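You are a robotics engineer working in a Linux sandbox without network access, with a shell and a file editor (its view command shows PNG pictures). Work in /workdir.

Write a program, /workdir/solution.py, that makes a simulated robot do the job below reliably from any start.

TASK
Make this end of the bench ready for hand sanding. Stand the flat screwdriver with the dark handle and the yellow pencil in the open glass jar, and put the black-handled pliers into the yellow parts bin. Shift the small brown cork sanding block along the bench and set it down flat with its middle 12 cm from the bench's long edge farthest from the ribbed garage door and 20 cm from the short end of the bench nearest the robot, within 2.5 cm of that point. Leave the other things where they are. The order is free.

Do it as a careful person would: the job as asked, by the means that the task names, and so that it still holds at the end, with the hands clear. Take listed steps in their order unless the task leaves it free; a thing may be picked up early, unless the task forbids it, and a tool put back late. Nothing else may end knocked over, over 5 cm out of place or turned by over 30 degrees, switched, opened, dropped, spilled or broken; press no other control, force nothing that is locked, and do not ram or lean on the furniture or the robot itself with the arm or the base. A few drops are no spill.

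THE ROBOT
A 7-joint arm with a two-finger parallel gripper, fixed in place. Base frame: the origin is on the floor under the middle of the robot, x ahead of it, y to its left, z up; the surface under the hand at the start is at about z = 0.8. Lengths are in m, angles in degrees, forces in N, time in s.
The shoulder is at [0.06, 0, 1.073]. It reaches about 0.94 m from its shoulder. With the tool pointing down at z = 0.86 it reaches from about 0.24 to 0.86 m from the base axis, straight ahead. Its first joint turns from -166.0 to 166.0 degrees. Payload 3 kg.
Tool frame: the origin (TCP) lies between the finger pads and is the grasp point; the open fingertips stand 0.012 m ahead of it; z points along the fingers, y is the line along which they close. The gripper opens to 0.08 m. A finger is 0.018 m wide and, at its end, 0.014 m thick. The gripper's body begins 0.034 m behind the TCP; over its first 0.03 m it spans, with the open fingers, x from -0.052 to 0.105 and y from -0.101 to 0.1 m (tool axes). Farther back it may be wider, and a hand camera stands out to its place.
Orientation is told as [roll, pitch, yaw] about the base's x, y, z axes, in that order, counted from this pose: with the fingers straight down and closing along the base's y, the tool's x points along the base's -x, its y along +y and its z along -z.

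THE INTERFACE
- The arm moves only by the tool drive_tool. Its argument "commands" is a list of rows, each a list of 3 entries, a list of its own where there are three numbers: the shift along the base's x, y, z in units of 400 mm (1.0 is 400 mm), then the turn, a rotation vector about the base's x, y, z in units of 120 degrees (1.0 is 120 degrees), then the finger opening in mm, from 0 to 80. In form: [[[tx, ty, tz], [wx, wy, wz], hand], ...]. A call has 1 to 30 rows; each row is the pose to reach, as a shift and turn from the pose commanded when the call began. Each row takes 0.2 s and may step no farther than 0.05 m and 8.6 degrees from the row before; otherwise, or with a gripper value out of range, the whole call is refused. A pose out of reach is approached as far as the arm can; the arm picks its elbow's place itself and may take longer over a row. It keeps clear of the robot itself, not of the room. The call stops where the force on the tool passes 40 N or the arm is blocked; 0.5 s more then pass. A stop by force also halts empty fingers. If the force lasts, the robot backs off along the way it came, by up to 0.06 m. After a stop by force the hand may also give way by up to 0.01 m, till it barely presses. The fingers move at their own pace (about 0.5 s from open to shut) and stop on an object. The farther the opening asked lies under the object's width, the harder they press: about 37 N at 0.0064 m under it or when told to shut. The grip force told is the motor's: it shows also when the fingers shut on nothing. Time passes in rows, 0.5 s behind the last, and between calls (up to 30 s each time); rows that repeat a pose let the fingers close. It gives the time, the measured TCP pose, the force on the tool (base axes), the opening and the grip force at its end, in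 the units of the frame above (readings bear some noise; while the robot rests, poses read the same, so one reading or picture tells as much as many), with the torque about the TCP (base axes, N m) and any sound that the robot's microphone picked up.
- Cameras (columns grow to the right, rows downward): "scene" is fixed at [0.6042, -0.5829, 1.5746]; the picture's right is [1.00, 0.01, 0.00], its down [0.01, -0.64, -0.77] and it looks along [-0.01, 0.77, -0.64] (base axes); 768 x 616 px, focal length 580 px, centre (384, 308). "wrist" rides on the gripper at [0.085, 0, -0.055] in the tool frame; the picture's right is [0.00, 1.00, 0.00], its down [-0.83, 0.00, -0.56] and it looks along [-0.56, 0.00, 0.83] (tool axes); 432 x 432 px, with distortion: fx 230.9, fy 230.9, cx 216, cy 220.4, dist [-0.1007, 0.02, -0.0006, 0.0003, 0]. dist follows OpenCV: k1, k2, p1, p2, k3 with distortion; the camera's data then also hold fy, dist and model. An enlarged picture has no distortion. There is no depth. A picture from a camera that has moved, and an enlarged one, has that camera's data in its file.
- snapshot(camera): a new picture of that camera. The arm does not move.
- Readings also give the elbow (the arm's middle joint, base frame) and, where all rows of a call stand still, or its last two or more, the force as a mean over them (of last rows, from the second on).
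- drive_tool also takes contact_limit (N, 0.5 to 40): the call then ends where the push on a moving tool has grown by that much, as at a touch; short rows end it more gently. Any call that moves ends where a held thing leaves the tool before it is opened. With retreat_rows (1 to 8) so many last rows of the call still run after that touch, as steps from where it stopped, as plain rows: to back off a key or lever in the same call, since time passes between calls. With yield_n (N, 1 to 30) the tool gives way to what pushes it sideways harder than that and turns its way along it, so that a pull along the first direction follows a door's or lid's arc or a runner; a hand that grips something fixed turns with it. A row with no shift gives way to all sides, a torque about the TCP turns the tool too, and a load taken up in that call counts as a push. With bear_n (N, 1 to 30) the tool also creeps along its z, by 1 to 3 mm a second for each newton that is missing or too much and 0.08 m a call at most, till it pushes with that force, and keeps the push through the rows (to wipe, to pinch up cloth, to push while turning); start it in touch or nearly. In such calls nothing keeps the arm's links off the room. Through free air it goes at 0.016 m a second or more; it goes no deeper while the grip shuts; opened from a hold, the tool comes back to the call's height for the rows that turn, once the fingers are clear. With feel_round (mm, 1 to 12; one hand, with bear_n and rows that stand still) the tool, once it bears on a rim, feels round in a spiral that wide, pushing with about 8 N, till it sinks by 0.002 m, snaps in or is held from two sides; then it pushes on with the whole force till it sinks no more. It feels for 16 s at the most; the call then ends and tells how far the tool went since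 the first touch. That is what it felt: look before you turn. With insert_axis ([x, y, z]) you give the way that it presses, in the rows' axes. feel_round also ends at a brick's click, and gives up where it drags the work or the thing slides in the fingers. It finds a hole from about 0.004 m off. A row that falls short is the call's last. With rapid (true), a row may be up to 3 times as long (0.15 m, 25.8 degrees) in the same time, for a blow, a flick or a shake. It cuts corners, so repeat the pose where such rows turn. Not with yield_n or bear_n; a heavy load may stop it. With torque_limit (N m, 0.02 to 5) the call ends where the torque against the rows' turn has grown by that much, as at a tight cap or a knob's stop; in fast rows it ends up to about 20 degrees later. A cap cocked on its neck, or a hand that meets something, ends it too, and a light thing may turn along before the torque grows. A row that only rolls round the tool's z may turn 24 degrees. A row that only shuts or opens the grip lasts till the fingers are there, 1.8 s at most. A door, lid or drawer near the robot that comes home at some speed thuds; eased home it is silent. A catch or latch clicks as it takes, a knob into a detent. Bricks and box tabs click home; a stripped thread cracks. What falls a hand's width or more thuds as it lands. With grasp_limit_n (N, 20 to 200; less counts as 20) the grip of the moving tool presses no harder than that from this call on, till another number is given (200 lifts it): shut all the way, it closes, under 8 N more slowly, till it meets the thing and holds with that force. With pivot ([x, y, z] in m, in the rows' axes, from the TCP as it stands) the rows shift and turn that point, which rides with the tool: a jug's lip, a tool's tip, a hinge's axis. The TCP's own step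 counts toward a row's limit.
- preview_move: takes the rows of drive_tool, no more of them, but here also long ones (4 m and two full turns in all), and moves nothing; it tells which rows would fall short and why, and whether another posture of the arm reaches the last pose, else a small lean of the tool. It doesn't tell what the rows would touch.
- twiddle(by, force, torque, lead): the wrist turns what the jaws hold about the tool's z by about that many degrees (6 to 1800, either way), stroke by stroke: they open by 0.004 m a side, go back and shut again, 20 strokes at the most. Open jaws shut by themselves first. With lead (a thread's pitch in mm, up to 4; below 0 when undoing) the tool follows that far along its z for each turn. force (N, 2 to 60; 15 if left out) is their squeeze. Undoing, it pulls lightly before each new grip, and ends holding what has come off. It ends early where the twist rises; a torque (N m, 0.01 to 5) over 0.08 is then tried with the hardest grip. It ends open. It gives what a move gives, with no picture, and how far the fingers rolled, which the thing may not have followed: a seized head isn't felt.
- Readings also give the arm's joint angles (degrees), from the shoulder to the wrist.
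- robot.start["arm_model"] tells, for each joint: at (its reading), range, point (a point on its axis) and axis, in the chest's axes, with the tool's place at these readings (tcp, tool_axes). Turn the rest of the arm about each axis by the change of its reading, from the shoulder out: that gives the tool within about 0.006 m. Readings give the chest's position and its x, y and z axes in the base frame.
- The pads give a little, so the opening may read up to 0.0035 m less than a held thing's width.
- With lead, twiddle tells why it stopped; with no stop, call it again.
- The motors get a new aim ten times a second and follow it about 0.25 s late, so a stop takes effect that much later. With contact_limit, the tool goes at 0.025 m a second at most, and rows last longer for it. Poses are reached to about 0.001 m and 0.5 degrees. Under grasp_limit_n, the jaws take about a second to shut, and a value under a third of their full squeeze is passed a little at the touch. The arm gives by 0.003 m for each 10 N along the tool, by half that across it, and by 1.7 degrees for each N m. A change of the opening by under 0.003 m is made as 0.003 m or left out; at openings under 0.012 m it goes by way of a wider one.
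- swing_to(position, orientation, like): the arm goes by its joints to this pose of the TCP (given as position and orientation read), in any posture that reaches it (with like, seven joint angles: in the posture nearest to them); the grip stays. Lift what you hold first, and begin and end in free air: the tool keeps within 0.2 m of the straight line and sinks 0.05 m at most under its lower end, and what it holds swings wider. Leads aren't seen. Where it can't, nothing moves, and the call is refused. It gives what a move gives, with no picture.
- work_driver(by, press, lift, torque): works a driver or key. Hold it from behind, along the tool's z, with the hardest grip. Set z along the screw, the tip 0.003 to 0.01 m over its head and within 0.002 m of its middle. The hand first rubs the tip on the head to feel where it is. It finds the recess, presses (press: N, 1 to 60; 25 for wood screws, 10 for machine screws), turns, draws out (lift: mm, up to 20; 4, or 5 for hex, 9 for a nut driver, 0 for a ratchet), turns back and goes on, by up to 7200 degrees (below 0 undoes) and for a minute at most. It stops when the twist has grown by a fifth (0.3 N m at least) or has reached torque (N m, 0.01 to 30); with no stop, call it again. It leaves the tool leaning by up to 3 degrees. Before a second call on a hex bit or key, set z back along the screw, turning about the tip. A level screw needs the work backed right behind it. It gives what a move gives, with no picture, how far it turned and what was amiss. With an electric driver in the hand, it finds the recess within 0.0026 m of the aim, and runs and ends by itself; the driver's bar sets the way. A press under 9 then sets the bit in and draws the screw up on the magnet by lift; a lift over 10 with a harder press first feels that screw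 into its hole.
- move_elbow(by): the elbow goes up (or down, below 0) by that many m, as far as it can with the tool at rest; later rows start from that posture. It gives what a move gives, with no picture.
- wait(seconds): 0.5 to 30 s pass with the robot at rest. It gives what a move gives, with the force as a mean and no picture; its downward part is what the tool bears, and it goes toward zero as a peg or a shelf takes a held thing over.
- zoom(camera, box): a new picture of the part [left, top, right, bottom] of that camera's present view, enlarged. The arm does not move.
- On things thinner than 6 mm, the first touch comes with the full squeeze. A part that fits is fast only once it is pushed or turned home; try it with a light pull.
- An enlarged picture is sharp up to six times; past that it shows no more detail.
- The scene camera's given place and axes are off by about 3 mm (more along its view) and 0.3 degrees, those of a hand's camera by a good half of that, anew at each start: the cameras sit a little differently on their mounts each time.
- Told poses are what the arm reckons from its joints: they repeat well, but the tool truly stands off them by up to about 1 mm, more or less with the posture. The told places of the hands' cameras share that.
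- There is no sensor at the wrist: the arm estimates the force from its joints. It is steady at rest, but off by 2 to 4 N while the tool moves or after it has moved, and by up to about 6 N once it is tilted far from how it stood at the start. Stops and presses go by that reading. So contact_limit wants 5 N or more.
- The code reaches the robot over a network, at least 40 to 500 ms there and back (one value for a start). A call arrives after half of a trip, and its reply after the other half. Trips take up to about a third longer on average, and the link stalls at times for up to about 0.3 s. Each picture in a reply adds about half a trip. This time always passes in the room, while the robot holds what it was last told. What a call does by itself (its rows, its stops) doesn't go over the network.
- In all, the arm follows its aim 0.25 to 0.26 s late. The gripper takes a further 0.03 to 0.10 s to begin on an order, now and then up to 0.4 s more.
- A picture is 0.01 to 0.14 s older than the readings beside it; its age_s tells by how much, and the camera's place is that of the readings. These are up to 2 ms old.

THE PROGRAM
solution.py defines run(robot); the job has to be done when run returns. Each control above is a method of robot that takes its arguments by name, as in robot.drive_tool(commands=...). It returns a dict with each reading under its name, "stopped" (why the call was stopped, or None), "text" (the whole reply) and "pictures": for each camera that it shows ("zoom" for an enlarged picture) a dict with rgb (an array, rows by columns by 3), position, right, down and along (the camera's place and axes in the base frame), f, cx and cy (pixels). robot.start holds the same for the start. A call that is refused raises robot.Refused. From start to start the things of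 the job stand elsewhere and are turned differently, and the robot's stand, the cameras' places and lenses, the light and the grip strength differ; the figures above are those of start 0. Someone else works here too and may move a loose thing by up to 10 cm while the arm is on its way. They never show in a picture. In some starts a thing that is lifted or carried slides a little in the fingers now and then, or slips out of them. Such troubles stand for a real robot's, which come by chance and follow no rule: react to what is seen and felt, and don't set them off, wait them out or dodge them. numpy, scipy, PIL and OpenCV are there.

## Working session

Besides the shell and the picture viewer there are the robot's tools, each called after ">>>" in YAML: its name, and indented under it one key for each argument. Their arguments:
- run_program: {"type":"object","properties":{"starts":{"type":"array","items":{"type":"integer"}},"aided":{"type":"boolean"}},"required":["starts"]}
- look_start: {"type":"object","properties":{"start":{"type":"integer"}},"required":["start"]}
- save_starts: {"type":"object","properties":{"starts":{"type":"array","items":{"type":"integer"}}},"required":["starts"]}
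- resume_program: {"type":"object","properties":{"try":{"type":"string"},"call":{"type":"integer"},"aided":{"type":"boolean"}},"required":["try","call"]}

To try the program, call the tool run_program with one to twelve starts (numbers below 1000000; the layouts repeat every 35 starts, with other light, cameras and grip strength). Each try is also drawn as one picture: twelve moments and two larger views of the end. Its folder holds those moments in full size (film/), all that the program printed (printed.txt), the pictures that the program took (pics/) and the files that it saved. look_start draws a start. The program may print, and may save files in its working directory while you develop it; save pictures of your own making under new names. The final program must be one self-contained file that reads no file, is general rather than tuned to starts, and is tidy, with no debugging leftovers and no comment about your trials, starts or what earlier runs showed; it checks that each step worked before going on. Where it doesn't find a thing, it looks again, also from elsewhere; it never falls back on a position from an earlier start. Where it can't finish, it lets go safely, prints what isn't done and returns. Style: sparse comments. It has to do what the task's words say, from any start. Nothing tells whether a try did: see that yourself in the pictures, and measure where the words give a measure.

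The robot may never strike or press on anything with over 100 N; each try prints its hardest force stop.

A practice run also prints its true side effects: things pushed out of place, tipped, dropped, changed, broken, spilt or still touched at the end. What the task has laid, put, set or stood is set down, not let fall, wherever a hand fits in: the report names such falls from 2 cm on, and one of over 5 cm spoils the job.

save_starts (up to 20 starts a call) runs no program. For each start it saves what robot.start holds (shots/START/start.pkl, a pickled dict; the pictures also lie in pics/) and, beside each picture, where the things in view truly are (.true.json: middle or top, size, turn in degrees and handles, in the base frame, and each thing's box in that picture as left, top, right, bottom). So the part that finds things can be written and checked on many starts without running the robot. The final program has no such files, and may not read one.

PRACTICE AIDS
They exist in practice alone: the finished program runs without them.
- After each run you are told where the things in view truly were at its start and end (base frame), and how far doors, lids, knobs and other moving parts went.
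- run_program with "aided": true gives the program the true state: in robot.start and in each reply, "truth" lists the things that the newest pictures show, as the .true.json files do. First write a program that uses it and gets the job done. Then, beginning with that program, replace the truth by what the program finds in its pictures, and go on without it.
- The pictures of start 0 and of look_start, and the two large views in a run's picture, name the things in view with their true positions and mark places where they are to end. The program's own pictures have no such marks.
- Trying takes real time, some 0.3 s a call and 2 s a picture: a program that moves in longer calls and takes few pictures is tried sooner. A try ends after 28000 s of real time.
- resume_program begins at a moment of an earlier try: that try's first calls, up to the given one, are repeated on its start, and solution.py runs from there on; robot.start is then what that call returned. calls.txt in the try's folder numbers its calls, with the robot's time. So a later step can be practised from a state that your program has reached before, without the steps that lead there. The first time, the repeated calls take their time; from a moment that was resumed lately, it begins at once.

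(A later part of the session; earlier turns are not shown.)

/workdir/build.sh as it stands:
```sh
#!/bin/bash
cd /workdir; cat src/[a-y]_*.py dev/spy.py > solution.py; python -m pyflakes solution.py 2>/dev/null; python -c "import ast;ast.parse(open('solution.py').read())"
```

```bash
cd /workdir && cat src/h_job.py; cat dev/spy.py
```

```text
# ---------------------------------------------------------------- the job

class Eyes:
    def __init__(self, robot, arm):
        self.robot, self.arm = robot, arm
        self.cameras = {"scene": Camera(1.0), "wrist": Camera(0.6)}
        self.scene = self.snapshot("scene")

    def view(self, camera, picture):
        """A picture with the robot itself blanked out."""
        view, arm = View(picture, self.cameras[camera]), self.arm
        solids = [apply(arm.pose, part) for part in fingers(arm.opening) + [PALM]]
        if camera == "scene":
            solids += arm.kinematics.solids(arm.joints) + [apply(arm.pose, part) for part in FITTINGS]
        view.hide(solids)
        return view

    def snapshot(self, camera):
        return self.view(camera, self.robot.snapshot(camera=camera)["pictures"][camera])

    def zoom(self, points, radius):
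        """An enlarged scene picture of everything within the radius of the points."""
        pixels = self.scene.project(np.reshape(points, (-1, 1, 3)) + np.vstack([radius * circle(12), 0.16 * UP]))
        low, high = (np.nan_to_num(bound(pixels, (0, 1))).clip(0, self.scene.size) for bound in (np.min, np.max))
        size = self.scene.size * np.clip(((high - low) / self.scene.size).max(), 0.2, 1)
        low = np.clip((low + high - size) / 2, 0, self.scene.size - size)
        reply = self.robot.zoom(camera="scene", box=[int(value) for value in (*low, *(low + size))])
        return self.view("scene", reply["pictures"]["zoom"])

    def look(self, points, radius=0.24):
        return [self.snapshot("wrist"), self.zoom(points, radius)]


class Load:
    """A thing in the hand: where it lay, how it was taken, how it is held now and at what slope it stops sagging."""

    def __init__(self, name, origin, tool):
        self.name, self.origin = name, origin
        hold = np.linalg.inv(origin) @ tool
        self.taken = self.hold = aligned(hold) if name in TOOLS else hold
        self.hang = 0.0

    def pose(self, tool):
        return tool @ np.linalg.inv(self.hold)

    def is_shallow(self):
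        return pads_of(self.hold)[2] > pads_of(self.taken)[2] + 0.005

    def points(self):
        """The loaded hand in the tool frame, with room for the pliers' heavy head to swing down."""
        swing = (self.name == "pliers") * (PLIERS.reach + abs(pads_of(self.hold)[0]) - 0.035)
        return np.vstack([loaded_hand(self.name, self.hold), swing * circle(24)[:, [0, 2, 1]]])


def displacement(a, b):
    ends = [(-0.07, 0, 0), (0.07, 0, 0)]
    return np.linalg.norm(apply(a, ends) - apply(b, ends), axis=1).max()


class Job:
    def __init__(self, robot):
        self.robot = robot
        self.arm = Arm(robot)
        self.eyes = Eyes(robot, self.arm)
        self.planner = Planner(self.arm.kinematics)
        self.things = self.planner.things
        self.goal = None
        self.load = None
        self.done = set()
        self.tours = self.fresh_grips = 0

    # -- moving

    def move(self, poses, **options):
        stopped = self.arm.follow(poses, **options)
        if self.load and stopped:
            self.arm.set_grip(0)
        if self.load and self.arm.opening < 0.0025:
            name, self.load = self.load.name, None
            raise Trouble(f"the {name} slipped out of the fingers")
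        return stopped

    def route(self, goal):
        points = self.load.points() if self.load else hand_points(0.08)
        return self.planner.route(self.arm.aim, self.arm.joints, goal, points)

    def column(self, pose, start, end):
        return self.arm.kinematics.raised(pose, span(start, end, 0.02))

    def rise(self):
        foot = self.arm.aim
        height = self.route(foot)[0][0, 2, 3] - foot[2, 3]
        if height > 0.002:
            way = self.column(foot, 0, height)
            self.move(way[1:2], step=0.007)
            self.move(way[2:])

    def travel(self, goal):
        """Go up, and across to above the goal."""
        self.rise()
        path, joints = self.route(goal)
        stopped = self.move(path)
        if stopped == FELL_SHORT:
            self.move([shift(z=0.06) @ self.arm.aim])
            stopped = self.arm.swing(shift(z=0.06) @ path[-1], joints)
            if stopped is None or stopped == FELL_SHORT:
                stopped = self.move(path[-1:])
        if stopped:
            self.planner.failures.append(goal)
            raise Trouble(f"the hand did not get to its place: {stopped}")
        self.arm.lift_elbow(joints)

    def descend(self, goal, height=0.0, contact_limit=8):
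        """Go down to a height over the goal, unless something is in the way."""
        start = max(self.arm.aim[2, 3] - goal[2, 3], height)
        options = {"contact_limit": contact_limit} if contact_limit else {}
        return self.move(self.column(goal, start, height), **options)

    def lower(self, way):
        """Go down to a way and feel along it; gives how far from its end the hand has stopped."""
        stopped = self.descend(way[0])
        curved = len(way) > 2 and apart(self.arm.pose, way[0])[0] < 0.03
        for _ in range(3 if curved else not stopped):
            passed = np.argmin(apart(self.arm.pose, way[:-1])[0])
            if not self.move(way[passed + 1:], step=0.002, contact_limit=6) or apart(self.arm.pose, way[-1])[0] < 0.015:
                break
        return apart(self.arm.pose, way[-1])[0]

    # -- looking

    def tour(self, bench):
        """Pictures of this end of the bench from four places; each tour has places of its own."""
        wobble = 0.05 * circle(5)[2 * self.tours % 5] * (self.tours > 0)
        spots = apply(bench, np.array([(0.17, 0.2, 0), (0.17, -0.18, 0), (0.5, -0.18, 0), (0.5, 0.2, 0)]) + wobble)
        bearings = self.arm.kinematics.bearing(spots)
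        way = 1 if self.arm.kinematics.bearing(self.arm.pose[:3, 3]) < bearings.mean() else -1
        spots = spots[np.argsort(way * bearings)]
        rolls = np.radians([-50, 10, 70, 130])[::(-1) ** self.tours]
        self.tours += 1
        views = []
        for k, (spot, roll) in enumerate(zip(spots, rolls)):
            self.hover_over(spot, roll)
            views += self.eyes.look(spots[(k + 2) % 4], 0.26)
        return views

    def hover_over(self, spot, roll):
        pose = self.planner.viewpoint(spot, roll)
        if pose is None:
            return
        if self.arm.is_wound_up():
            self.arm.unwind(pose)
        with contextlib.suppress(Trouble):
            self.travel(pose)

    def measure_bench(self):
        views = [self.eyes.scene, self.eyes.snapshot("wrist")]
        bench = find_bench(views)
        for _ in range(3):
            views = views[:2] + views[2:][-8:] + self.tour(bench)
            before, bench = bench, find_bench(views)
            side = door_side(views, bench)
            if side and apart(before, bench)[0] < 0.1:
                break
        if not side:
            raise Trouble("could not make out the garage door")
        calibrate(views, bench)
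        self.planner.bench = bench = fit_bench(views, bench)
        self.goal = apply(bench, [(GOAL_FROM_END, -side * (BENCH_WIDTH / 2 - GOAL_FROM_EDGE), 0)])[0]
        return views

    def survey(self):
        """Find everything that stands or lies on this end of the bench."""
        views = self.measure_bench() if self.goal is None else self.tour(self.planner.bench)
        grid = Grid(self.planner.bench, (0, 0.9), (-BENCH_WIDTH / 2, BENCH_WIDTH / 2), 0.002)
        bare = bare_bench(views, grid)
        learn_colours(views, grid, bare)
        for name in PARTS:
            if name in TOOLS and name in self.done:
                continue
            finder = Finder(name, views, self.things)
            finds = [finder.search(self.planner.bench)]
            finds += [finder.fit(self.things[name])] if name in self.things else []
            pose, likeness = max(finds, key=lambda found: found[1])
            note(name, pose, likeness)
            if likeness > CONVINCING[name]:
                self.things[name] = pose
            elif name in HELD_WIDTHS:
                self.things.pop(name, None)
        self.planner.mark_clutter(grid, bare)

    def refresh(self, views, needed=None):
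        """Bring the things near the hand up to date; gives how far the farthest has moved."""
        moved = 0.0
        for name, known in list(self.things.items()):
            if name != needed and apart(known, self.arm.pose)[0] > 0.45:
                continue
            finder = Finder(name, [view for view in views if view.overlooks(known)], self.things)
            before, sight = finder.likeness(known), finder.in_sight(known)
            if sight < 0.3 or (name != needed and before > CONVINCING[name] * min(sight, 1)):
                continue
            pose, likeness = finder.track(self.planner.bench, known)
            distance = displacement(pose, known)
            note(name, pose, likeness, before, sight)
            if likeness > max(CONVINCING[name], before + 0.05 + 5 * min(distance, 0.02)):
                self.things[name], moved = pose, max(moved, distance)
            elif name == needed and sight > 0.6 and max(likeness, before) < 0.6 * CONVINCING[name]:
                raise Trouble(f"the {name} is not where it was")
        return moved

    def recheck_hold(self, views):
        """See whether the held thing has turned or slid; gives by how much."""
        load = self.load
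        before, sag, hang = load.pose(self.arm.pose), tilt_of(load.hold), load.hang
        hold = load.hold
        load.hold = Finder(load.name, views, {}).in_hand(self.arm.pose, load.hold)
        note_hold(load.name, hold, load.hold)
        after = load.pose(self.arm.pose)
        slope = max(0.0, np.arcsin(-after[2, 0]))
        load.hang = slope if tilt_of(load.hold) > sag + PIVOT else min(hang, slope)
        return max(displacement(before, after), 0.1 * (hang - load.hang))

    def is_caught(self, views):
        """Whether the held tool has been swung aside, as by a rim, instead of reaching down into its container."""
        self.recheck_hold(views)
        pose = self.load.pose(self.arm.pose)
        if self.load.name == "pliers":
            return (pose @ shift(PLIERS.reach))[2, 3] > BENCH_Z + 0.03
        finder = Finder(self.load.name, views, {})
        return finder.in_sight(pose) > 0.3 and finder.score(pose[None], 2)[0] < 0.05

    def is_inside(self, name, views):
        container = self.things[CONTAINERS[name]]
        if CONTAINERS[name] == "bin":
            share = Finder("bin", views, self.things).dark_share(container)
            note_text(f"dark share {share:.3f}")
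            return share > SEEN_INSIDE[name]
        pose, likeness = Finder(name, views, {}).in_jar(container)
        note(name + " in jar", pose, likeness)
        if likeness > SEEN_INSIDE[name]:
            self.planner.standing[name] = np.linalg.inv(container) @ pose
        return likeness > SEEN_INSIDE[name]

    def confirm(self, name):
        """Look for a tool in its container, from other places if need be."""
        for roll in (None, 0, 1.6):
            spot = self.things[CONTAINERS[name]][:3, 3]
            if roll is not None:
                self.hover_over(spot, roll)
            views = self.eyes.look(spot + 0.05 * UP, 0.16)
            self.refresh(views)
            if self.is_inside(name, views):
                return
        self.planner.standing.pop(name, None)
        raise Trouble(f"cannot see the {name} in the {CONTAINERS[name]}")

    # -- handling

    def take(self, name, choose):
        """Pick a thing up; choose gives a hold and places for it, and is asked again whenever things have moved."""
        self.arm.grip = OPEN_TO_TAKE[name]
        for _ in range(4):
            hold, places = choose()
            self.travel(self.things[name] @ hold)
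            if self.approach(name, hold):
                break
        else:
            raise Trouble(f"could not get the fingers round the {name}")
        self.arm.set_grip(0)
        if not HELD_WIDTHS[name][0] < self.arm.opening < HELD_WIDTHS[name][1]:
            self.let_go(OPEN_TO_TAKE[name])
            self.planner.failures.append(self.things[name] @ hold)
            raise Trouble(f"the fingers did not close on the {name}")
        load = self.load = Load(name, self.things.pop(name), self.arm.pose)
        self.rise()
        if name == "block" and self.arm.opening < BLOCK_WIDTH + 0.001:
            load.taken = load.hold = aligned(load.hold)
        self.recheck_hold(self.eyes.look(self.arm.pose[:3, 3] - 0.1 * UP, 0.2))
        if name == "pliers" and places is None and self.fresh_grips < 2 and load.is_shallow():
            self.fresh_grips += 1
            raise Trouble("the pliers have slid to the fingertips and need a fresh grip")
        return places

    def approach(self, name, hold):
        """Go down to a hold in stages, looking before and after each; False if the plan no longer fits."""
        def disturbed():
            return self.refresh(self.eyes.look(self.things[name][:3, 3]), name) > 0.008

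        if disturbed():
            return False
        goal, slack = self.things[name] @ hold, 0.005 * (name in ("pencil", "pliers"))
        blocked = self.descend(goal, 0.06)
        if not blocked:
            if disturbed():
                return False
            goal = self.things[name] @ hold
            blocked = self.lower(shift(z=[0.012, -slack]) @ goal) > slack + 0.004
        if blocked:
            if not disturbed():
                self.planner.failures.append(goal)
            return False
        if slack:
            self.move([shift(z=max(0.0008, goal[2, 3] - 0.002 - self.arm.pose[2, 3])) @ self.arm.pose])
        return not disturbed()

    def let_go(self, opening):
        self.load = None
        self.arm.set_grip(opening)
        self.rise()

    def bring(self, plan, needed=None):
        """Bring the held thing above the way that plan gives, until a fresh look finds little changed.

        plan is told whether it is asked for the first time, for then a look is sure to follow."""
        change = np.inf
        for looks_left in (3, 2, 1, 0):
            way, *rest = plan(np.isinf(change))
            self.travel(way[0])
            if change < 0.012 or not looks_left:
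                break
            views = self.eyes.look([np.r_[way[0, :2, 3], BENCH_Z], self.arm.pose[:3, 3] - 0.1 * UP], 0.2)
            change = max(self.refresh(views, needed), self.recheck_hold(views))
            if change < 0.003:
                break
        return way, *rest

    def lay(self, places, cost):
        """Set the held thing down on the bench, at the best of the places."""
        load = self.load
        for _ in range(2):
            way, place = self.bring(lambda _: self.planner.laying(load.name, load.taken, load.hold, places, cost))
            if self.lower(way) < 0.035:
                break
            self.planner.failures.append(way[0])
        else:
            raise Trouble(f"the {load.name} met something on its way down")
        self.things[load.name] = place
        self.let_go(OPEN_TO_TAKE[load.name])
        self.refresh(self.eyes.look(place[:3, 3]), load.name)

    def put_in(self):
        """Stand the held tool on the floor of its container and let go."""
        load, container = self.load, CONTAINERS[self.load.name]

        def plan(first):
            cost, way = self.planner.putting(load.name, load.hold, load.hang, may_sag=first)
            if np.isinf(cost):
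                raise Trouble(f"the {load.name} cannot be brought into the {container} as it is held")
            return way, cost

        for slack in (0.02, 0.03, 0.04):
            way, cost = self.bring(plan, container)
            if container == "bin":
                over_rim = apply(way[0], hand_points(0.08))[:, 2].min() - BENCH_Z - BIN_HEIGHT
                self.descend(way[0], max(0.025, 0.02 - over_rim), contact_limit=None)
            left = self.lower(way)
            note_text(f"put {load.name}: cost {cost/1000:.4f} left {left:.3f}")
            views = self.eyes.look(self.things[container][:3, 3])
            steady, caught = self.refresh(views, container) < 0.025, self.is_caught(views)
            if steady and left < slack and not caught:
                break
            if steady:
                self.planner.failures.append(way[0])
            if caught:
                raise Trouble(f"the {load.name} caught on the rim of the {container}")
        else:
            raise Trouble(f"the {load.name} did not go down into the {container}")
        if container == "jar":
            self.planner.standing[load.name] = np.linalg.inv(self.things["jar"]) @ load.pose(self.arm.pose)
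        elif left > 0.003:  # after a touch the hand backs off, and the nose has to bear on the floor
            self.move([shift(z=-0.004) @ self.arm.pose], step=0.002)
        self.let_go(OPEN_TO_LEAVE[load.name])

    def put_aside(self):
        """Set whatever is still in the hand down on the bench, and bring the hand clear."""
        with contextlib.suppress(Trouble):
            if self.load:
                self.lay(*self.planner.free_places(self.load.name, [self.load.origin[:3, 3], self.goal]))
        with contextlib.suppress(Trouble):
            if self.load:
                back = self.load.origin @ self.load.taken
                self.travel(back)
                self.lower(shift(z=[0.02, -0.005]) @ back)
                self.let_go(OPEN_TO_TAKE[self.load.name])
        with contextlib.suppress(Trouble):
            self.rise()

    def stow(self, name):
        for may_move in (True, True, False):
            places = self.take(name, lambda: self.planner.for_tool(name, self.goal, may_move))
            if places is None:
                break
            self.lay(*places)
        self.put_in()
        self.confirm(name)

    def shift_block(self):
        self.refresh(self.eyes.look(self.things["block"][:3, 3]), "block")
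        for tolerance in (0.01, 0.012, 0.015, 0.02):
            if np.linalg.norm((self.things["block"][:3, 3] - self.goal)[:2]) < tolerance:
                return
            self.lay(*self.take("block", lambda: self.planner.for_block(self.goal)))
        raise Trouble("the block is not at its place")

    def attempt(self, name):
        for thing in [CONTAINERS.get(name, name)] + ["sander"] * (self.tours < 3):
            if thing not in self.things:
                raise Trouble(f"cannot find the {thing}")
        if name == "block":
            self.shift_block()
        elif name in self.things:
            self.done.discard("block")
            self.stow(name)
        else:
            self.confirm(name)

    def run(self):
        tries = dict.fromkeys(["pencil", "pliers", "screwdriver", "block"], 0)
        stale = True
        while steps := [name for name in tries if name not in self.done and tries[name] < 6]:
            name = min(steps, key=lambda name: tries[name] // 2 + 1.5 * (name == "block"))
            self.planner.margin = 0.011 if tries[name] < 2 else 0.005
            try:
                if self.load:
                    raise Trouble("the hand is not free")
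                if stale:
                    self.survey()
                    stale = False
                self.attempt(name)
                self.done.add(name)
            except (Trouble, self.robot.Refused) as trouble:
                print(f"{name}: {trouble}")
                tries[name] += 1
                self.put_aside()
                stale = True
        for name in tries:
            if name not in self.done:
                print(f"Not done: the {name}.")


def run(robot):
    Job(robot).run()


import pickle, time, traceback
TN={'pencil':'pencil','screwdriver':'flat screwdriver','pliers':'pliers','block':'sanding block','jar':'brush jar','bin':'parts bin','sander':'sheet sander'}
OUT=[]; SPY=None; PICS=[]; STATES=[]
def packed(p): return dict(p,rgb=cv2.imencode('.png',p['rgb'])[1])
def log(*a): OUT.append(' '.join(str(x) for x in a))
def note(name,pose,*sc):
    w=SPY and SPY.t.get(TN.get(name.split()[0])); e=''
    if w: e='err '+str(((pose[:2,3]-w['centre'][:2])*1000).round())
    log('   see',name,pose[:3,3].round(3),round(float(np.degrees(heading(pose)))),e,np.round(sc,2))
def note_hold(name,a,b):
    f=lambda h:f"{(np.linalg.inv(h)[:3,3]*1000).round()} {np.degrees(np.arctan2(h[0,2],h[0,0])):.0f}"
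    log('   hold',name,f(a),'->',f(b))
def note_text(t): log('  ',t)
class Spy:
    def __init__(s,r): s.r=r; s.start=r.start; s.Refused=r.Refused; s.t={x['name']:x for x in r.start.get('truth',[])}; s.n=0; s.job=None
    def __getattr__(s,k):
        def f(**a):
            o=getattr(s.r,k)(**a); s.n+=1; held=s.job and s.job.load and s.job.load.name
            for x in o.get('truth',[]):
                old=s.t.get(x['name'])
                if old and 'centre' in x and x['name']!=TN.get(held) and np.linalg.norm(np.subtract(old['centre'],x['centre']))>.003: log('   MOVED',x['name'],old['centre'],x['centre'],old.get('yaw'),x.get('yaw'),'tilt',x.get('tilt'))
                s.t[x['name']]=x
            if o.get('pictures') and s.job:
                arm=s.job.arm
                PICS.append(dict(n=s.n,cam=a['camera'],pic=packed(list(o['pictures'].values())[0]),pose=arm.pose,q=arm.joints,opening=arm.opening,truth=dict(s.t),things=dict(s.job.things),held=s.job.load and (s.job.load.name,s.job.load.hold)))
            if k in('snapshot','zoom'): return o
            if 'position' in o:
                w=s.t.get(TN.get(held)); m=''
                if w:
                    R=Rotation.from_euler('xyz',o['orientation'],degrees=True).as_matrix()@TOOL_DOWN
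                    m=f"{held} t{w['tilt']} inhand {(R.T@(np.array(w['centre'])-o['position'])*1000).round(0)}"
                log(s.n,k[:5],o['time'],np.round(o['position'],3).tolist(),'q',np.round(o['joint angles']).astype(int).tolist(),'F',o['wrist_force'][2],'op',o['opening'],m,(o['stopped'] or '')[:90],o.get('sound') or '')
            return o
        return f
def run(robot):
    global SPY
    import faulthandler; faulthandler.enable()
    t0=time.process_time(); SPY=Spy(robot); job=Job(SPY); SPY.job=job
    import builtins
    def p(*a):
        log('PRINT',*a); builtins.print(*a); pl=job.planner
        STATES.append(dict(n=SPY.n,msg=a,things=dict(pl.things),standing=dict(pl.standing),failures=list(pl.failures),margin=pl.margin,load=job.load and dict(vars(job.load)),goal=job.goal))
    globals()['print']=p
    for m in ('take','put_in','lay','confirm','survey','put_aside'):
        def wrap(m=m,f=getattr(job,m)):
            def g(*a): log('==',m,*[x for x in a if isinstance(x,str)],f'cpu {time.process_time()-t0:.0f}'); return f(*a)
            return g
        setattr(job,m,wrap())
    if globals().get('FAKE'):
        rng=np.random.default_rng(int(abs(robot.start['position'][0])*1e4+robot.start['pictures']['scene']['rgb'].sum())%10000); seen=set()
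        def fake(n):
            if n in seen or rng.random()<.25: seen.add(n); return
            seen.add(n); pl=job.planner; T=pl.terrain(n); p=job.things[n]
            P=(np.vstack([x.points for x in PARTS[n]]) if n in('bin','jar') else body_points(n))*[1,1,0]
            for _ in range(200):
                a=rng.uniform(0,6.28); q=shift(*(rng.uniform(.04,.1)*np.array([np.cos(a),np.sin(a),0])))@slide(p,np.array([[0,0,rng.uniform(-.5,.5)*(n!='jar')]]))[0]
                Q=apply(q,P); Q[:,2]=BENCH_Z+.002
                if T.clearance(Q)>0 and pl.on_bench(Q,.01).all() and pl.clutter.clearance(Q)>0: job.things[n]=q; log('== FAKE',n,((q-p)[:2,3]*1000).round()); return
        take,put_in=job.take,job.put_in
        job.take=lambda n,c:(fake(n),take(n,c))[1]
        job.put_in=lambda:(fake(CONTAINERS[job.load.name]),put_in())[1]
    try: job.run()
    except Exception: log(traceback.format_exc()); raise
    finally:
        log('goal',job.goal,'cpu',round(time.process_time()-t0),'MB',__import__('resource').getrusage(0).ru_maxrss//1024)
        open('log.txt','w').write('\n'.join(OUT))
        pickle.dump(dict(pics=PICS,states=STATES,goal=job.goal,bench=job.planner.bench,cams={k:(c.error,c.bench_colour) for k,c in job.eyes.cameras.items()},start={k:v for k,v in robot.start.items() if k!='pictures'}),open('pics.pkl','wb'))
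```

```bash
cd /workdir/dev && ls && cat t_held.py && (timeout 550 python t_held.py pen 0 2>&1 | tail -30)
```

```text
a.png
b.png
c.png
collect.py
common.py
exp1.py
exp2.py
h_job_old.py
inh.py
lg.py
lib.py
m0.png
m1.png
m2.png
m3.png
m4.png
mk_held.py
mon.sh
o0.txt
o1.txt
pl.py
rel.py
slides.py
spy.py
sum.py
t_87.py
t_96.py
t_b.py
t_blk.py
t_bm.py
t_bm1.py
t_bm2.py
t_bm3.py
t_c.py
t_caught.py
t_col.py
t_d.py
t_ds.py
t_held.py
t_ih.py
t_ik.py
t_mem.py
t_o.py
t_p.py
t_plan.py
t_pole.py
t_q.py
t_r.py
t_ref.py
t_rf.py
t_s.py
t_sv.py
t_turn.py
t_x.py
v_held.py
vw.py
from lib import *
import sys,time
C=pickle.load(open('/tmp/held.pkl','rb'))
def views(c):
    cams={'scene':Camera(1),'wrist':Camera(.6)}
    for k,(e,col) in c['cams'].items(): cams[k].error,cams[k].bench_colour=e,np.float32(col)
    L=[dict(x,pic=dict(x['pic'],rgb=cv2.imdecode(x['pic']['rgb'],1))) for x in c['pics']]
    return load_views(L,Kinematics(c['start']),cams)
def tip_err(c,hold):
    tool=c['pics'][0]['pose']; t=c['t']; p0=tool@np.linalg.inv(c['hold']); p=tool@np.linalg.inv(hold)
    if c['name']=='screwdriver':
        a=np.radians(t['tilt']+1-np.degrees(np.arccos(p0[2,2]))); ax=(p0@turn('y',a))[:3,0]
    else:
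        # the centre's offset gives the turn about the pads
        ax=unit(np.array(t['centre'])-(tool@shift(z=PAD_Z))[:3,3]); ax=p0[:3,0]*np.sign(ax@p0[:3,0])
        c0=np.degrees(np.arccos(abs(p0[2,0]))); a=np.radians(180-t['tilt']-c0); h=unit(ax*[1,1,0]) if c0>1 else p0[:3,2]
        ax=np.cos(np.radians(c0)+a)*-UP+np.sin(np.radians(c0)+a)*h
    R=TOOLS[c['name']].reach; e=np.sign(-c['hold'][0,3])
    return (np.array(t['centre'])+R*ax-(p@shift(e*R))[:3,3])@p0[:3,2]*1000
if __name__=='__main__':
    for c in [c for c in C if c['name'].startswith(sys.argv[1])][int(sys.argv[2])::2]:
        tool=c['pics'][0]['pose']; f=Finder(c['name'],views(c),{}); t0=time.time(); h=f.in_hand(tool,c['hold'])
        sc=lambda h:f.score((tool@np.linalg.inv(h))[None],2)[0]
        print(c['tag'],'low' if tool[2,3]<1.03 else 'up ','tip %4.0f -> %4.0f'%(tip_err(c,c['hold']),tip_err(c,h)),'' if h is c['hold'] else 'turn %.0f'%np.degrees(tilt_of(h)-tilt_of(c['hold'])),'score %.2f %.2f'%(sc(c['hold']),sc(h)),'sight',f.contrasts((tool@np.linalg.inv(h))[None],.002)[1][:,0].round(2),f.contrasts((tool@np.linalg.inv(h))[None],.002)[0][:,0].round(2),flush=True)
013:83:66 low tip  -16 ->    4 turn 7 score 0.12 0.51 sight [1.84] [0.54]
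013:84:64 low tip   -2 ->   -2  score 0.61 0.61 sight [1.69] [0.71]
013:85:37 up  tip   -6 ->   -0 turn 2 score 0.55 0.82 sight [1.66] [0.81]
013:86:60 up  tip   -0 ->   -0  score 0.73 0.73 sight [1.31] [0.74]
013:88:60 up  tip    0 ->    0  score 0.80 0.80 sight [1.91] [0.8]
013:89:33 up  tip    0 ->    0  score 0.38 0.38 sight [1.98] [0.42]
013:90:62 up  tip   -1 ->   -1  score 0.66 0.66 sight [1.91] [0.72]
014:87:86 up  tip   -0 ->   -0  score 0.78 0.78 sight [1.98] [0.79]
014:91:34 up  tip    1 ->    1  score 0.57 0.57 sight [1.52] [0.69]
017:100:38 up  tip   -0 ->   -0  score 0.72 0.72 sight [1.06] [0.75]
017:100:45 low tip   -1 ->   -1  score 0.76 0.76 sight [1.06] [0.81]
017:101:79 up  tip   -2 ->    6 turn 2 score 0.42 0.78 sight [1.8] [0.78]
017:102:36 up  tip    2 ->    2  score 0.75 0.75 sight [1.24] [0.76]
017:102:43 low tip    0 ->    0  score 0.74 0.74 sight [1.62] [0.75]
017:103:40 up  tip   -0 ->   -0  score 0.82 0.82 sight [1.87] [0.87]
017:92:37 up  tip    1 ->    1  score 0.67 0.67 sight [1.73] [0.76]
017:93:66 up  tip   -0 ->   -0  score 0.58 0.58 sight [1.27] [0.68]
017:94:36 up  tip   -0 ->   -0  score 0.38 0.38 sight [1.02] [0.5]
017:94:43 low tip   -1 ->   -1  score 0.26 0.26 sight [1.02] [0.37]
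017:95:39 up  tip   -1 ->   -1  score 0.81 0.81 sight [1.52] [0.81]
017:97:37 up  tip   -1 ->   -1  score 0.28 0.28 sight [1.09] [0.42]
017:98:34 up  tip   -4 ->   -4  score 0.74 0.74 sight [1.55] [0.77]
017:98:41 low tip   -4 ->   -4  score 0.81 0.81 sight [1.09] [0.81]
017:99:69 low tip    0 ->    0  score 0.79 0.79 sight [1.98] [0.8]
022:96:68 low tip    1 ->    1  score 0.76 0.76 sight [1.73] [0.76]
022:97:39 low tip    0 ->    0  score 0.60 0.60 sight [1.02] [0.68]
026:103:38 low tip   -0 ->   -0  score 0.79 0.79 sight [1.87] [0.78]
026:108:69 low tip   -3 ->    0 turn 1 score 0.51 0.71 sight [1.59] [0.77]
026:113:38 low tip   -2 ->   -2  score 0.73 0.73 sight [1.09] [0.75]
026:115:66 low tip   -1 ->   -1  score 0.77 0.77 sight [1.52] [0.78]
```

```bash
cd /workdir && ./build.sh && cat dev/sum.py && ls runs | tail -20
```

```text
import sys,glob,re
for pat in sys.argv[1:]:
  for d in sorted(glob.glob(f'/workdir/runs/{pat}*'),key=lambda d:int(d.split('start')[1])):
    try: L=open(d+'/log.txt').read().split('\n')
    except Exception: print(d,'no log'); continue
    o=[]; step=''; n=0
    for l in L:
        m=re.match(r'(\d+) ',l)
        if m: n=m[1]
        if l.startswith('=='):
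            w=l.split(); step=w[1]; o.append({'take':'T','put_in':'P','lay':'L','confirm':'C','survey':'SURVEY','put_aside':'ASIDE'}.get(w[1],w[1])+(':'+w[2][:3] if w[1]=='take' else ''))
        elif l.startswith('PRINT') or 'Error' in l: o.append(f'\n    !!{n} '+l[:150]+'\n   ')
        elif 'put ' in l[:8]: o.append('(g%s l%s)'%tuple(f'{float(x)*1000:.0f}' if 'inf' not in x else x for x in l.split()[3::2]))
        elif 'MOVED' in l:
            a,b=[eval(x) for x in re.findall(r'\[.*?\]',l)]; dist=sum((x-y)**2 for x,y in zip(a[:2],b[:2]))**.5
            name=l.split('MOVED ')[1].split(' [')[0]
            if dist>.03 or (name not in('pencil','pliers','flat screwdriver') ) or step=='take': o.append(f'<{n} {name[:12]} {dist*1000:.0f}>')
            elif name=='pliers' and step=='put_in': o.append(f'[drop {1000*(a[2]-b[2]):.0f} t{l.split()[-1]}]')
        elif 'hold' in l[:9]:
            a,b=l.split('->'); a=a[a.index('['):]
            if a.strip()!=b.strip(): o.append(f'{{{n} {a}->{b}}}'.replace('.','').replace('  ',' '))
        elif 'in jar' in l or 'dark share' in l: o.append(l.split()[-1].strip('[]'))
        elif m and ('left the' in l or 'thud' in l or 'blocked' in l or 'passed' in l): o.append(f'\n    ##{n} '+l[l.index(' op '):][:170]+'\n   ')
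    print(d.split('/')[-1],' '.join(o),L[-1].split(']')[-1])
022_start96
022_start97
023_start104
023_start105
023_start106
023_start107
023_start108
023_start109
023_start110
023_start111
023_start112
023_start113
023_start114
023_start115
024_start108
025_start108
026_start103
026_start108
026_start113
026_start115
```

>>> run_program:
  starts: [115,105,111,114]
  aided: true

```text
start 115: the program ran to its end; ended at 378 s after 167 calls; force stops 0; side effects: none; picture: runs/027_start115/film.png
truly, at the start (base frame, m): flat screwdriver middle [0.527, -0.012, 0.813], turned -78.0 degrees; brush jar middle [0.581, 0.33, 0.879], turned 15.0 degrees; pencil middle [0.587, 0.105, 0.804], turned -32.0 degrees; pliers middle [0.593, -0.254, 0.808], turned -65.0 degrees; parts bin middle [0.906, 0.221, 0.862], turned -148.0 degrees; sanding block middle [0.402, -0.051, 0.815], turned -45.0 degrees; bench top top [0.092, 0.785, 0.8], turned -45.0 degrees
truly, at the end (base frame, m): flat screwdriver middle [0.58, 0.33, 0.903], turned 135.0 degrees; brush jar middle [0.581, 0.33, 0.879], turned 15.0 degrees; pencil middle [0.582, 0.326, 0.865], turned 112.0 degrees; pliers middle [0.914, 0.232, 0.812], turned 147.0 degrees; parts bin middle [0.905, 0.222, 0.862], turned -148.0 degrees; sanding block middle [0.601, -0.149, 0.815], turned -45.0 degrees; bench top top [0.092, 0.785, 0.8], turned -45.0 degrees; sheet sander switch middle [0.809, -0.057, 0.969], slid to 0.0 (shut 0.0, open 0.01); rear paper clamp middle [0.794, -0.129, 0.819], turned to -0.0 degrees (shut 0.0, open 70.0); sheet sander middle [0.81, -0.066, 0.883], turned 97.0 degrees; front paper clamp middle [0.771, 0.05, 0.819], turned to -0.0 degrees (shut 0.0, open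 70.0)
truly, parts that move: sheet sander switch slides from 0 (shut) to 10 (open) mm: 0 at the start, 0 to 0 on the way, 0 at the end; rear paper clamp turns from 0 (shut) to 70 (open) degrees: -0 at the start, -0 to -0 on the way, -0 at the end; front paper clamp turns from 0 (shut) to 70 (open) degrees: -0 at the start, -0 to -0 on the way, -0 at the end

start 105: the program ran to its end; ended at 442 s after 236 calls; force stops 0; side effects: none; picture: runs/027_start105/film.png
truly, at the start (base frame, m): flat screwdriver middle [0.526, 0.058, 0.813], turned -78.0 degrees; brush jar middle [0.701, 0.351, 0.879], turned 168.0 degrees; pencil middle [0.587, 0.176, 0.804], turned -32.0 degrees; pliers middle [0.721, -0.15, 0.808], turned 140.0 degrees; parts bin middle [0.892, 0.306, 0.862], turned -51.0 degrees; sanding block middle [0.402, 0.214, 0.815], turned -45.0 degrees; bench top top [0.092, 0.856, 0.8], turned -45.0 degrees
truly, at the end (base frame, m): flat screwdriver middle [0.701, 0.35, 0.903], turned -69.0 degrees; brush jar middle [0.701, 0.351, 0.879], turned 168.0 degrees; pencil middle [0.706, 0.361, 0.873], turned -57.0 degrees; pliers middle [0.898, 0.307, 0.812], turned -151.0 degrees; parts bin middle [0.891, 0.305, 0.862], turned -51.0 degrees; sanding block middle [0.601, -0.078, 0.815], turned -45.0 degrees; bench top top [0.092, 0.856, 0.8], turned -45.0 degrees; sheet sander switch middle [0.809, 0.013, 0.969], slid to 0.0 (shut 0.0, open 0.01); rear paper clamp middle [0.794, -0.058, 0.819], turned to -0.0 degrees (shut 0.0, open 70.0); sheet sander middle [0.81, 0.004, 0.883], turned 97.0 degrees; front paper clamp middle [0.771, 0.121, 0.819], turned to -0.0 degrees (shut 0.0, open 70.0)
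truly, parts that move: sheet sander switch slides from 0 (shut) to 10 (open) mm: 0 at the start, 0 to 0 on the way, 0 at the end; rear paper clamp turns from 0 (shut) to 70 (open) degrees: -0 at the start, -0 to -0 on the way, -0 at the end; front paper clamp turns from 0 (shut) to 70 (open) degrees: -0 at the start, -0 to -0 on the way, -0 at the end
pencil: the pencil slipped out of the fingers

start 111: the program ran to its end; ended at 694 s after 370 calls; force stops 0; side effects: none; picture: runs/027_start111/film.png
truly, at the start (base frame, m): flat screwdriver middle [0.164, 0.669, 0.813], turned -123.0 degrees; brush jar middle [0.434, 0.836, 0.879], turned -20.0 degrees; pencil middle [0.289, 0.709, 0.804], turned -77.0 degrees; pliers middle [0.154, 0.428, 0.808], turned 83.0 degrees; parts bin middle [0.674, 0.634, 0.862], turned -56.0 degrees; sanding block middle [0.026, 0.685, 0.815], turned -90.0 degrees; sheet sander switch middle [0.331, 0.437, 0.969], slid to 0.0 (shut 0.0, open 0.01)
truly, at the end (base frame, m): flat screwdriver middle [0.434, 0.818, 0.911], turned 92.0 degrees; brush jar middle [0.434, 0.836, 0.879], turned -20.0 degrees; pencil middle [0.42, 0.838, 0.874], turned -24.0 degrees; parts bin middle [0.673, 0.634, 0.862], turned -56.0 degrees; sanding block middle [0.119, 0.523, 0.815], turned -90.0 degrees; sheet sander switch middle [0.331, 0.437, 0.969], slid to 0.0 (shut 0.0, open 0.01); rear paper clamp middle [0.27, 0.397, 0.819], turned to -0.0 degrees (shut 0.0, open 70.0); sheet sander middle [0.325, 0.43, 0.883], turned 52.0 degrees; front paper clamp middle [0.381, 0.54, 0.819], turned to -0.0 degrees (shut 0.0, open 70.0)
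truly, parts that move: sheet sander switch slides from 0 (shut) to 10 (open) mm: 0 at the start, 0 to 0 on the way, 0 at the end; front paper clamp turns from 0 (shut) to 70 (open) degrees: -0 at the start, -0 to -0 on the way, -0 at the end; rear paper clamp turns from 0 (shut) to 70 (open) degrees: -0 at the start, -0 to -0 on the way, -0 at the end
pliers: the pliers slipped out of the fingers
pliers: the pliers slipped out of the fingers
screwdriver: the screwdriver slipped out of the fingers
screwdriver: the screwdriver slipped out of the fingers
screwdriver: the screwdriver slipped out of the fingers

start 114: the program ran to its end; ended at 363 s after 205 calls; force stops 0; side effects: none; picture: runs/027_start114/film.png
truly, at the start (base frame, m): flat screwdriver middle [0.331, 0.464, 0.813], turned -33.0 degrees; brush jar middle [0.124, 0.753, 0.879], turned 84.0 degrees; pencil middle [0.291, 0.589, 0.804], turned 13.0 degrees; pliers middle [0.478, 0.332, 0.808], turned -2.0 degrees; parts bin middle [0.359, 0.871, 0.862], turned 78.0 degrees; sanding block middle [0.101, 0.385, 0.815], turned 0.0 degrees; bench top top [-0.54, 0.72, 0.8], turned 0.0 degrees
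truly, at the end (base frame, m): flat screwdriver middle [0.124, 0.751, 0.904], turned -18.0 degrees; brush jar middle [0.124, 0.753, 0.879], turned 84.0 degrees; pencil middle [0.122, 0.753, 0.865], turned -26.0 degrees; pliers middle [0.385, 0.895, 0.812], turned 176.0 degrees; parts bin middle [0.36, 0.872, 0.862], turned 78.0 degrees; sanding block middle [0.48, 0.421, 0.815], turned 0.0 degrees; bench top top [-0.54, 0.72, 0.8], turned 0.0 degrees; sheet sander switch middle [0.563, 0.631, 0.969], slid to 0.0 (shut 0.0, open 0.01); rear paper clamp middle [0.603, 0.57, 0.819], turned to -0.0 degrees (shut 0.0, open 70.0); sheet sander middle [0.57, 0.625, 0.883], turned 142.0 degrees; front paper clamp middle [0.46, 0.681, 0.819], turned to -0.0 degrees (shut 0.0, open 70.0)
truly, parts that move: sheet sander switch slides from 0 (shut) to 10 (open) mm: 0 at the start, 0 to 0 on the way, 0 at the end; front paper clamp turns from 0 (shut) to 70 (open) degrees: -0 at the start, -0 to -0 on the way, -0 at the end; rear paper clamp turns from 0 (shut) to 70 (open) degrees: -0 at the start, -0 to -0 on the way, -0 at the end
pliers: the pliers cannot be brought into the bin as it is held
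```

```bash
cd /workdir/dev && python sum.py 027; cat lg.py; cat ../runs/027_start111/printed.txt
```

```text
027_start105 SURVEY T:pen L T:pen 
    ##55  op 0.0 pencil t90 inhand [-29.  -1. 105.] stopped in row 4: the held thing left the tool; the commanded pose is now the measured one 
    
    !!56 PRINT pencil: the pencil slipped out of the fingers
    ASIDE SURVEY T:pen P (g1 l0) C 0.84 T:pli L T:pli P (g8 l21) (g8 l17) <172 pliers 44> C 0.043 T:scr P (g1 l6) C 0.64 T:blo L  cpu 56 MB 228
027_start111 SURVEY T:pen L T:pen P (g4 l1) C 0.74 T:pli 
    ##86  op 0.0 pliers t138 inhand [-44. -19. 207.] stopped in row 13: the held thing left the tool; the commanded pose is now the measured on 
    
    !!87 PRINT pliers: the pliers slipped out of the fingers
    ASIDE SURVEY T:pli <109 pliers 6> 
    ##114  op 0.0 pliers t175 inhand [-107.    3.  105.] stopped in row 7: the held thing left the tool; the commanded pose is now the measured one 
    
    !!115 PRINT pliers: the pliers slipped out of the fingers
    ASIDE SURVEY T:scr L T:scr 
    ##170  op 0.0 screwdriver t3 inhand [ 16.   2. 114.] stopped in row 4: the held thing left the tool; the commanded pose is now the measured one 
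    
    !!171 PRINT screwdriver: the screwdriver slipped out of the fingers
    ASIDE SURVEY T:scr 
    ##198  op 0.0 screwdriver t5 inhand [  4.  -4. 133.] stopped in row 6: the held thing left the tool; the commanded pose is now the measured one 
    
    !!199 PRINT screwdriver: the screwdriver slipped out of the fingers
    ASIDE SURVEY T:pli L {232 [50 -0 6] 180 -> [47 -0 15] -169} T:pli P {263 [-65  0  6] 180 -> [-66  0 10] 177} <271 parts bin 4> (g8 l1) {272 [-66  0 10] 177 -> [-70 -0  4] -176} <272 pliers 39> <272 parts bin 4> C 0.092 T:scr 
    ##293  op 0.0 screwdriver t104 inhand [  4.  52. 134.] stopped in row 5: the held thing left the tool; the commanded pose is now the measured one 
    
    !!294 PRINT screwdriver: the screwdriver slipped out of the fingers
    ASIDE SURVEY T:scr P {325 [65 0 41] 33 -> [64 0 49] 37} (g1 l5) {335 [64 0 49] 37 -> [68 0 46] 35} C 0.46 T:blo L  cpu 122 MB 271
027_start114 SURVEY T:pen L T:pen P (g1 l1) C 0.82 T:pli {86 [-63 -0 25] 165 -> [-61 -0 29] 164} P 
    !!86 PRINT pliers: the pliers cannot be brought into the bin as it is held
    ASIDE L SURVEY T:pli P (g10 l9) <141 pliers 71> C 0.051 T:scr {159 [74 -0 21] 18 -> [70 -0 23] 22} P (g1 l1) C 0.49 T:blo L  cpu 46 MB 235
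027_start115 SURVEY T:pen L T:pen P (g1 l1) C 0.68 T:pli P {92 [-66 -0  6] -180 -> [-66 -0 12] 176} (g8 l11) <103 pliers 38> C 0.037 T:scr P (g1 l7) C 0.26 T:blo L  cpu 36 MB 228
import sys,re,glob
d=glob.glob(f'/workdir/runs/{sys.argv[1]}_start{sys.argv[2]}')[0]; a,b=int(sys.argv[3]),int(sys.argv[4]); n=0
for l in open(d+'/log.txt').read().split('\n'):
    m=re.match(r'(\d+) ',l)
    if m: n=int(m[1])
    if a<=n<=b:
        if len(sys.argv)<6: l=re.sub(r' q \[.*?\]','',l)
        print(re.sub(r' +',' ',l.replace('stopped in row','STOP').replace('the force on the tool changed by as much as was asked; the commanded','touch').replace(' drive',''))[:200])
pliers: the pliers slipped out of the fingers
pliers: the pliers slipped out of the fingers
screwdriver: the screwdriver slipped out of the fingers
screwdriver: the screwdriver slipped out of the fingers
screwdriver: the screwdriver slipped out of the fingers
```

```bash
cd /workdir/dev && python lg.py 027 111 74 90; python lg.py 027 111 106 116; python lg.py 027 111 162 172;  python lg.py 027 111 192 200; python lg.py 027 111 286 295; python sum.py 023_start111; cat ../runs/027_start111/calls.txt | sed -n 80,90p
```

```text
76 145.4 [0.152, 0.48, 0.875] F -2.2 op 0.0762 
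 see pliers [0.146 0.43 0.808] 83 err [-8. 2.] [0.67 0.67 1.2 ]
79 148.3 [0.153, 0.482, 0.827] F -3.0 op 0.0762 
80 150.8 [0.153, 0.481, 0.815] F -0.3 op 0.0762 STOP 9: touch pos 
81 151.5 [0.152, 0.481, 0.816] F -1.8 op 0.0762 
 see pliers [0.145 0.429 0.808] 83 err [-9. 1.] [0.56 0.57 0.86]
84 153.5 [0.152, 0.481, 0.816] F -1.9 op 0.0238 
85 154.7 [0.152, 0.481, 0.834] F -3.8 op 0.0238 pliers t4 inhand [46. -8. 27.] 
86 158.0 [0.152, 0.481, 1.082] F -2.6 op 0.0 pliers t138 inhand [-44. -19. 207.] STOP 13: the held thing left the tool; the commanded pose is now the measured on 
87 159.4 [0.152, 0.481, 1.082] F -2.6 op 0.0 pliers t179 inhand [-11. -33. 288.] 
PRINT pliers: the pliers slipped out of the fingers
== put_aside cpu 28
== survey cpu 28
88 164.6 [0.132, 0.748, 1.144] F -2.8 op 0.0 
107 210.9 [0.13, 0.356, 0.828] F 0.8 op 0.0765 
108 213.2 [0.13, 0.355, 0.815] F 9.3 op 0.0765 STOP 9: touch pos 
109 214.0 [0.13, 0.355, 0.816] F 0.5 op 0.0765 
 see pliers [0.169 0.393 0.808] -117 err [-5. 5.] [0.63 0.61 1.93]
 MOVED pliers [0.174, 0.388, 0.808] [0.171, 0.393, 0.808] -118.0 -130.0 tilt 179
112 216.2 [0.13, 0.355, 0.816] F 0.7 op 0.0238 
113 217.4 [0.13, 0.355, 0.835] F -4.0 op 0.0238 pliers t171 inhand [30. 7. 48.] 
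114 219.2 [0.13, 0.355, 0.959] F -1.7 op 0.0 pliers t175 inhand [-107. 3. 105.] STOP 7: the held thing left the tool; the commanded pose is now the measured one 
115 220.6 [0.13, 0.355, 0.959] F -1.7 op 0.0 pliers t179 inhand [-108. 2. 106.] 
PRINT pliers: the pliers slipped out of the fingers
== put_aside cpu 41
116 221.8 [0.129, 0.355, 0.977] F 0.2 op 0.0 
164 322.9 [0.158, 0.589, 0.828] F -1.7 op 0.0498 
165 324.8 [0.159, 0.59, 0.816] F -1.6 op 0.0498 
 see screwdriver [0.119 0.526 0.812] -121 err [0. 3.] [0.51 0.48 1.32]
168 326.7 [0.159, 0.59, 0.816] F -1.6 op 0.0312 
169 327.9 [0.158, 0.59, 0.834] F -3.0 op 0.0312 screwdriver t3 inhand [65. 1. 41.] 
170 329.1 [0.159, 0.59, 0.904] F -3.2 op 0.0 screwdriver t3 inhand [ 16. 2. 114.] STOP 4: the held thing left the tool; the commanded pose is now the measured one 
171 330.4 [0.159, 0.59, 0.904] F -3.0 op 0.0 screwdriver t3 inhand [ 16. 2. 114.] 
PRINT screwdriver: the screwdriver slipped out of the fingers
== put_aside cpu 61
172 331.6 [0.158, 0.59, 0.922] F -2.4 op 0.0 
192 380.4 [0.162, 0.595, 0.828] F -2.8 op 0.0495 
193 382.4 [0.162, 0.595, 0.816] F -2.2 op 0.0495 
 see pliers [0.118 0.351 0.808] -133 err [-4. 8.] [0.32 0.28 1.2 ]
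 see screwdriver [0.119 0.531 0.812] -122 err [-1. -0.] [0.51 0.48 1.37]
196 385.2 [0.162, 0.595, 0.816] F -2.2 op 0.0312 
197 386.4 [0.162, 0.595, 0.834] F -3.9 op 0.0312 screwdriver t3 inhand [65. 0. 41.] 
198 388.1 [0.162, 0.595, 0.926] F -1.3 op 0.0 screwdriver t5 inhand [ 4. -4. 133.] STOP 6: the held thing left the tool; the commanded pose is now the measured one 
199 389.4 [0.162, 0.595, 0.926] F -1.1 op 0.0 screwdriver t5 inhand [ 4. -4. 133.] 
PRINT screwdriver: the screwdriver slipped out of the fingers
== put_aside cpu 78
200 390.6 [0.162, 0.595, 0.943] F -1.9 op 0.0 
287 556.5 [0.166, 0.6, 0.826] F -2.2 op 0.05 
288 558.5 [0.167, 0.6, 0.815] F -0.7 op 0.05 
 see screwdriver [0.128 0.536 0.812] -121 err [1. 2.] [0.51 0.49 1.32]
291 560.4 [0.167, 0.6, 0.815] F 1.9 op 0.031 
292 561.6 [0.167, 0.599, 0.834] F -3.9 op 0.031 screwdriver t5 inhand [65. 0. 40.] 
293 563.1 [0.166, 0.6, 0.93] F -2.7 op 0.0 screwdriver t104 inhand [ 4. 52. 134.] STOP 5: the held thing left the tool; the commanded pose is now the measured one 
294 564.5 [0.167, 0.6, 0.93] F -2.5 op 0.0 screwdriver t92 inhand [ 4. 55. 137.] 
PRINT screwdriver: the screwdriver slipped out of the fingers
== put_aside cpu 109
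295 565.7 [0.166, 0.6, 0.947] F -3.4 op 0.0 
023_start111 SURVEY T:pen L T:pen P (g4 l1) C 0.71 T:pli L {87 [45 -0 25] -160 -> [44 -0 27] -156} T:pli P {115 [-63  0 25] 165 -> [-60  0 27] 165} (g7 l3) C 0.044 T:scr P (g2 l1) C 0.5 T:blo L  cpu 47 MB 232
80 150.8 s drive_tool
81 151.5 s drive_tool
82 151.6 s snapshot
83 151.7 s zoom
84 153.5 s drive_tool
85 154.7 s drive_tool
86 158.0 s drive_tool
87 159.4 s drive_tool
88 164.6 s drive_tool
89 164.7 s snapshot
90 164.8 s zoom
```

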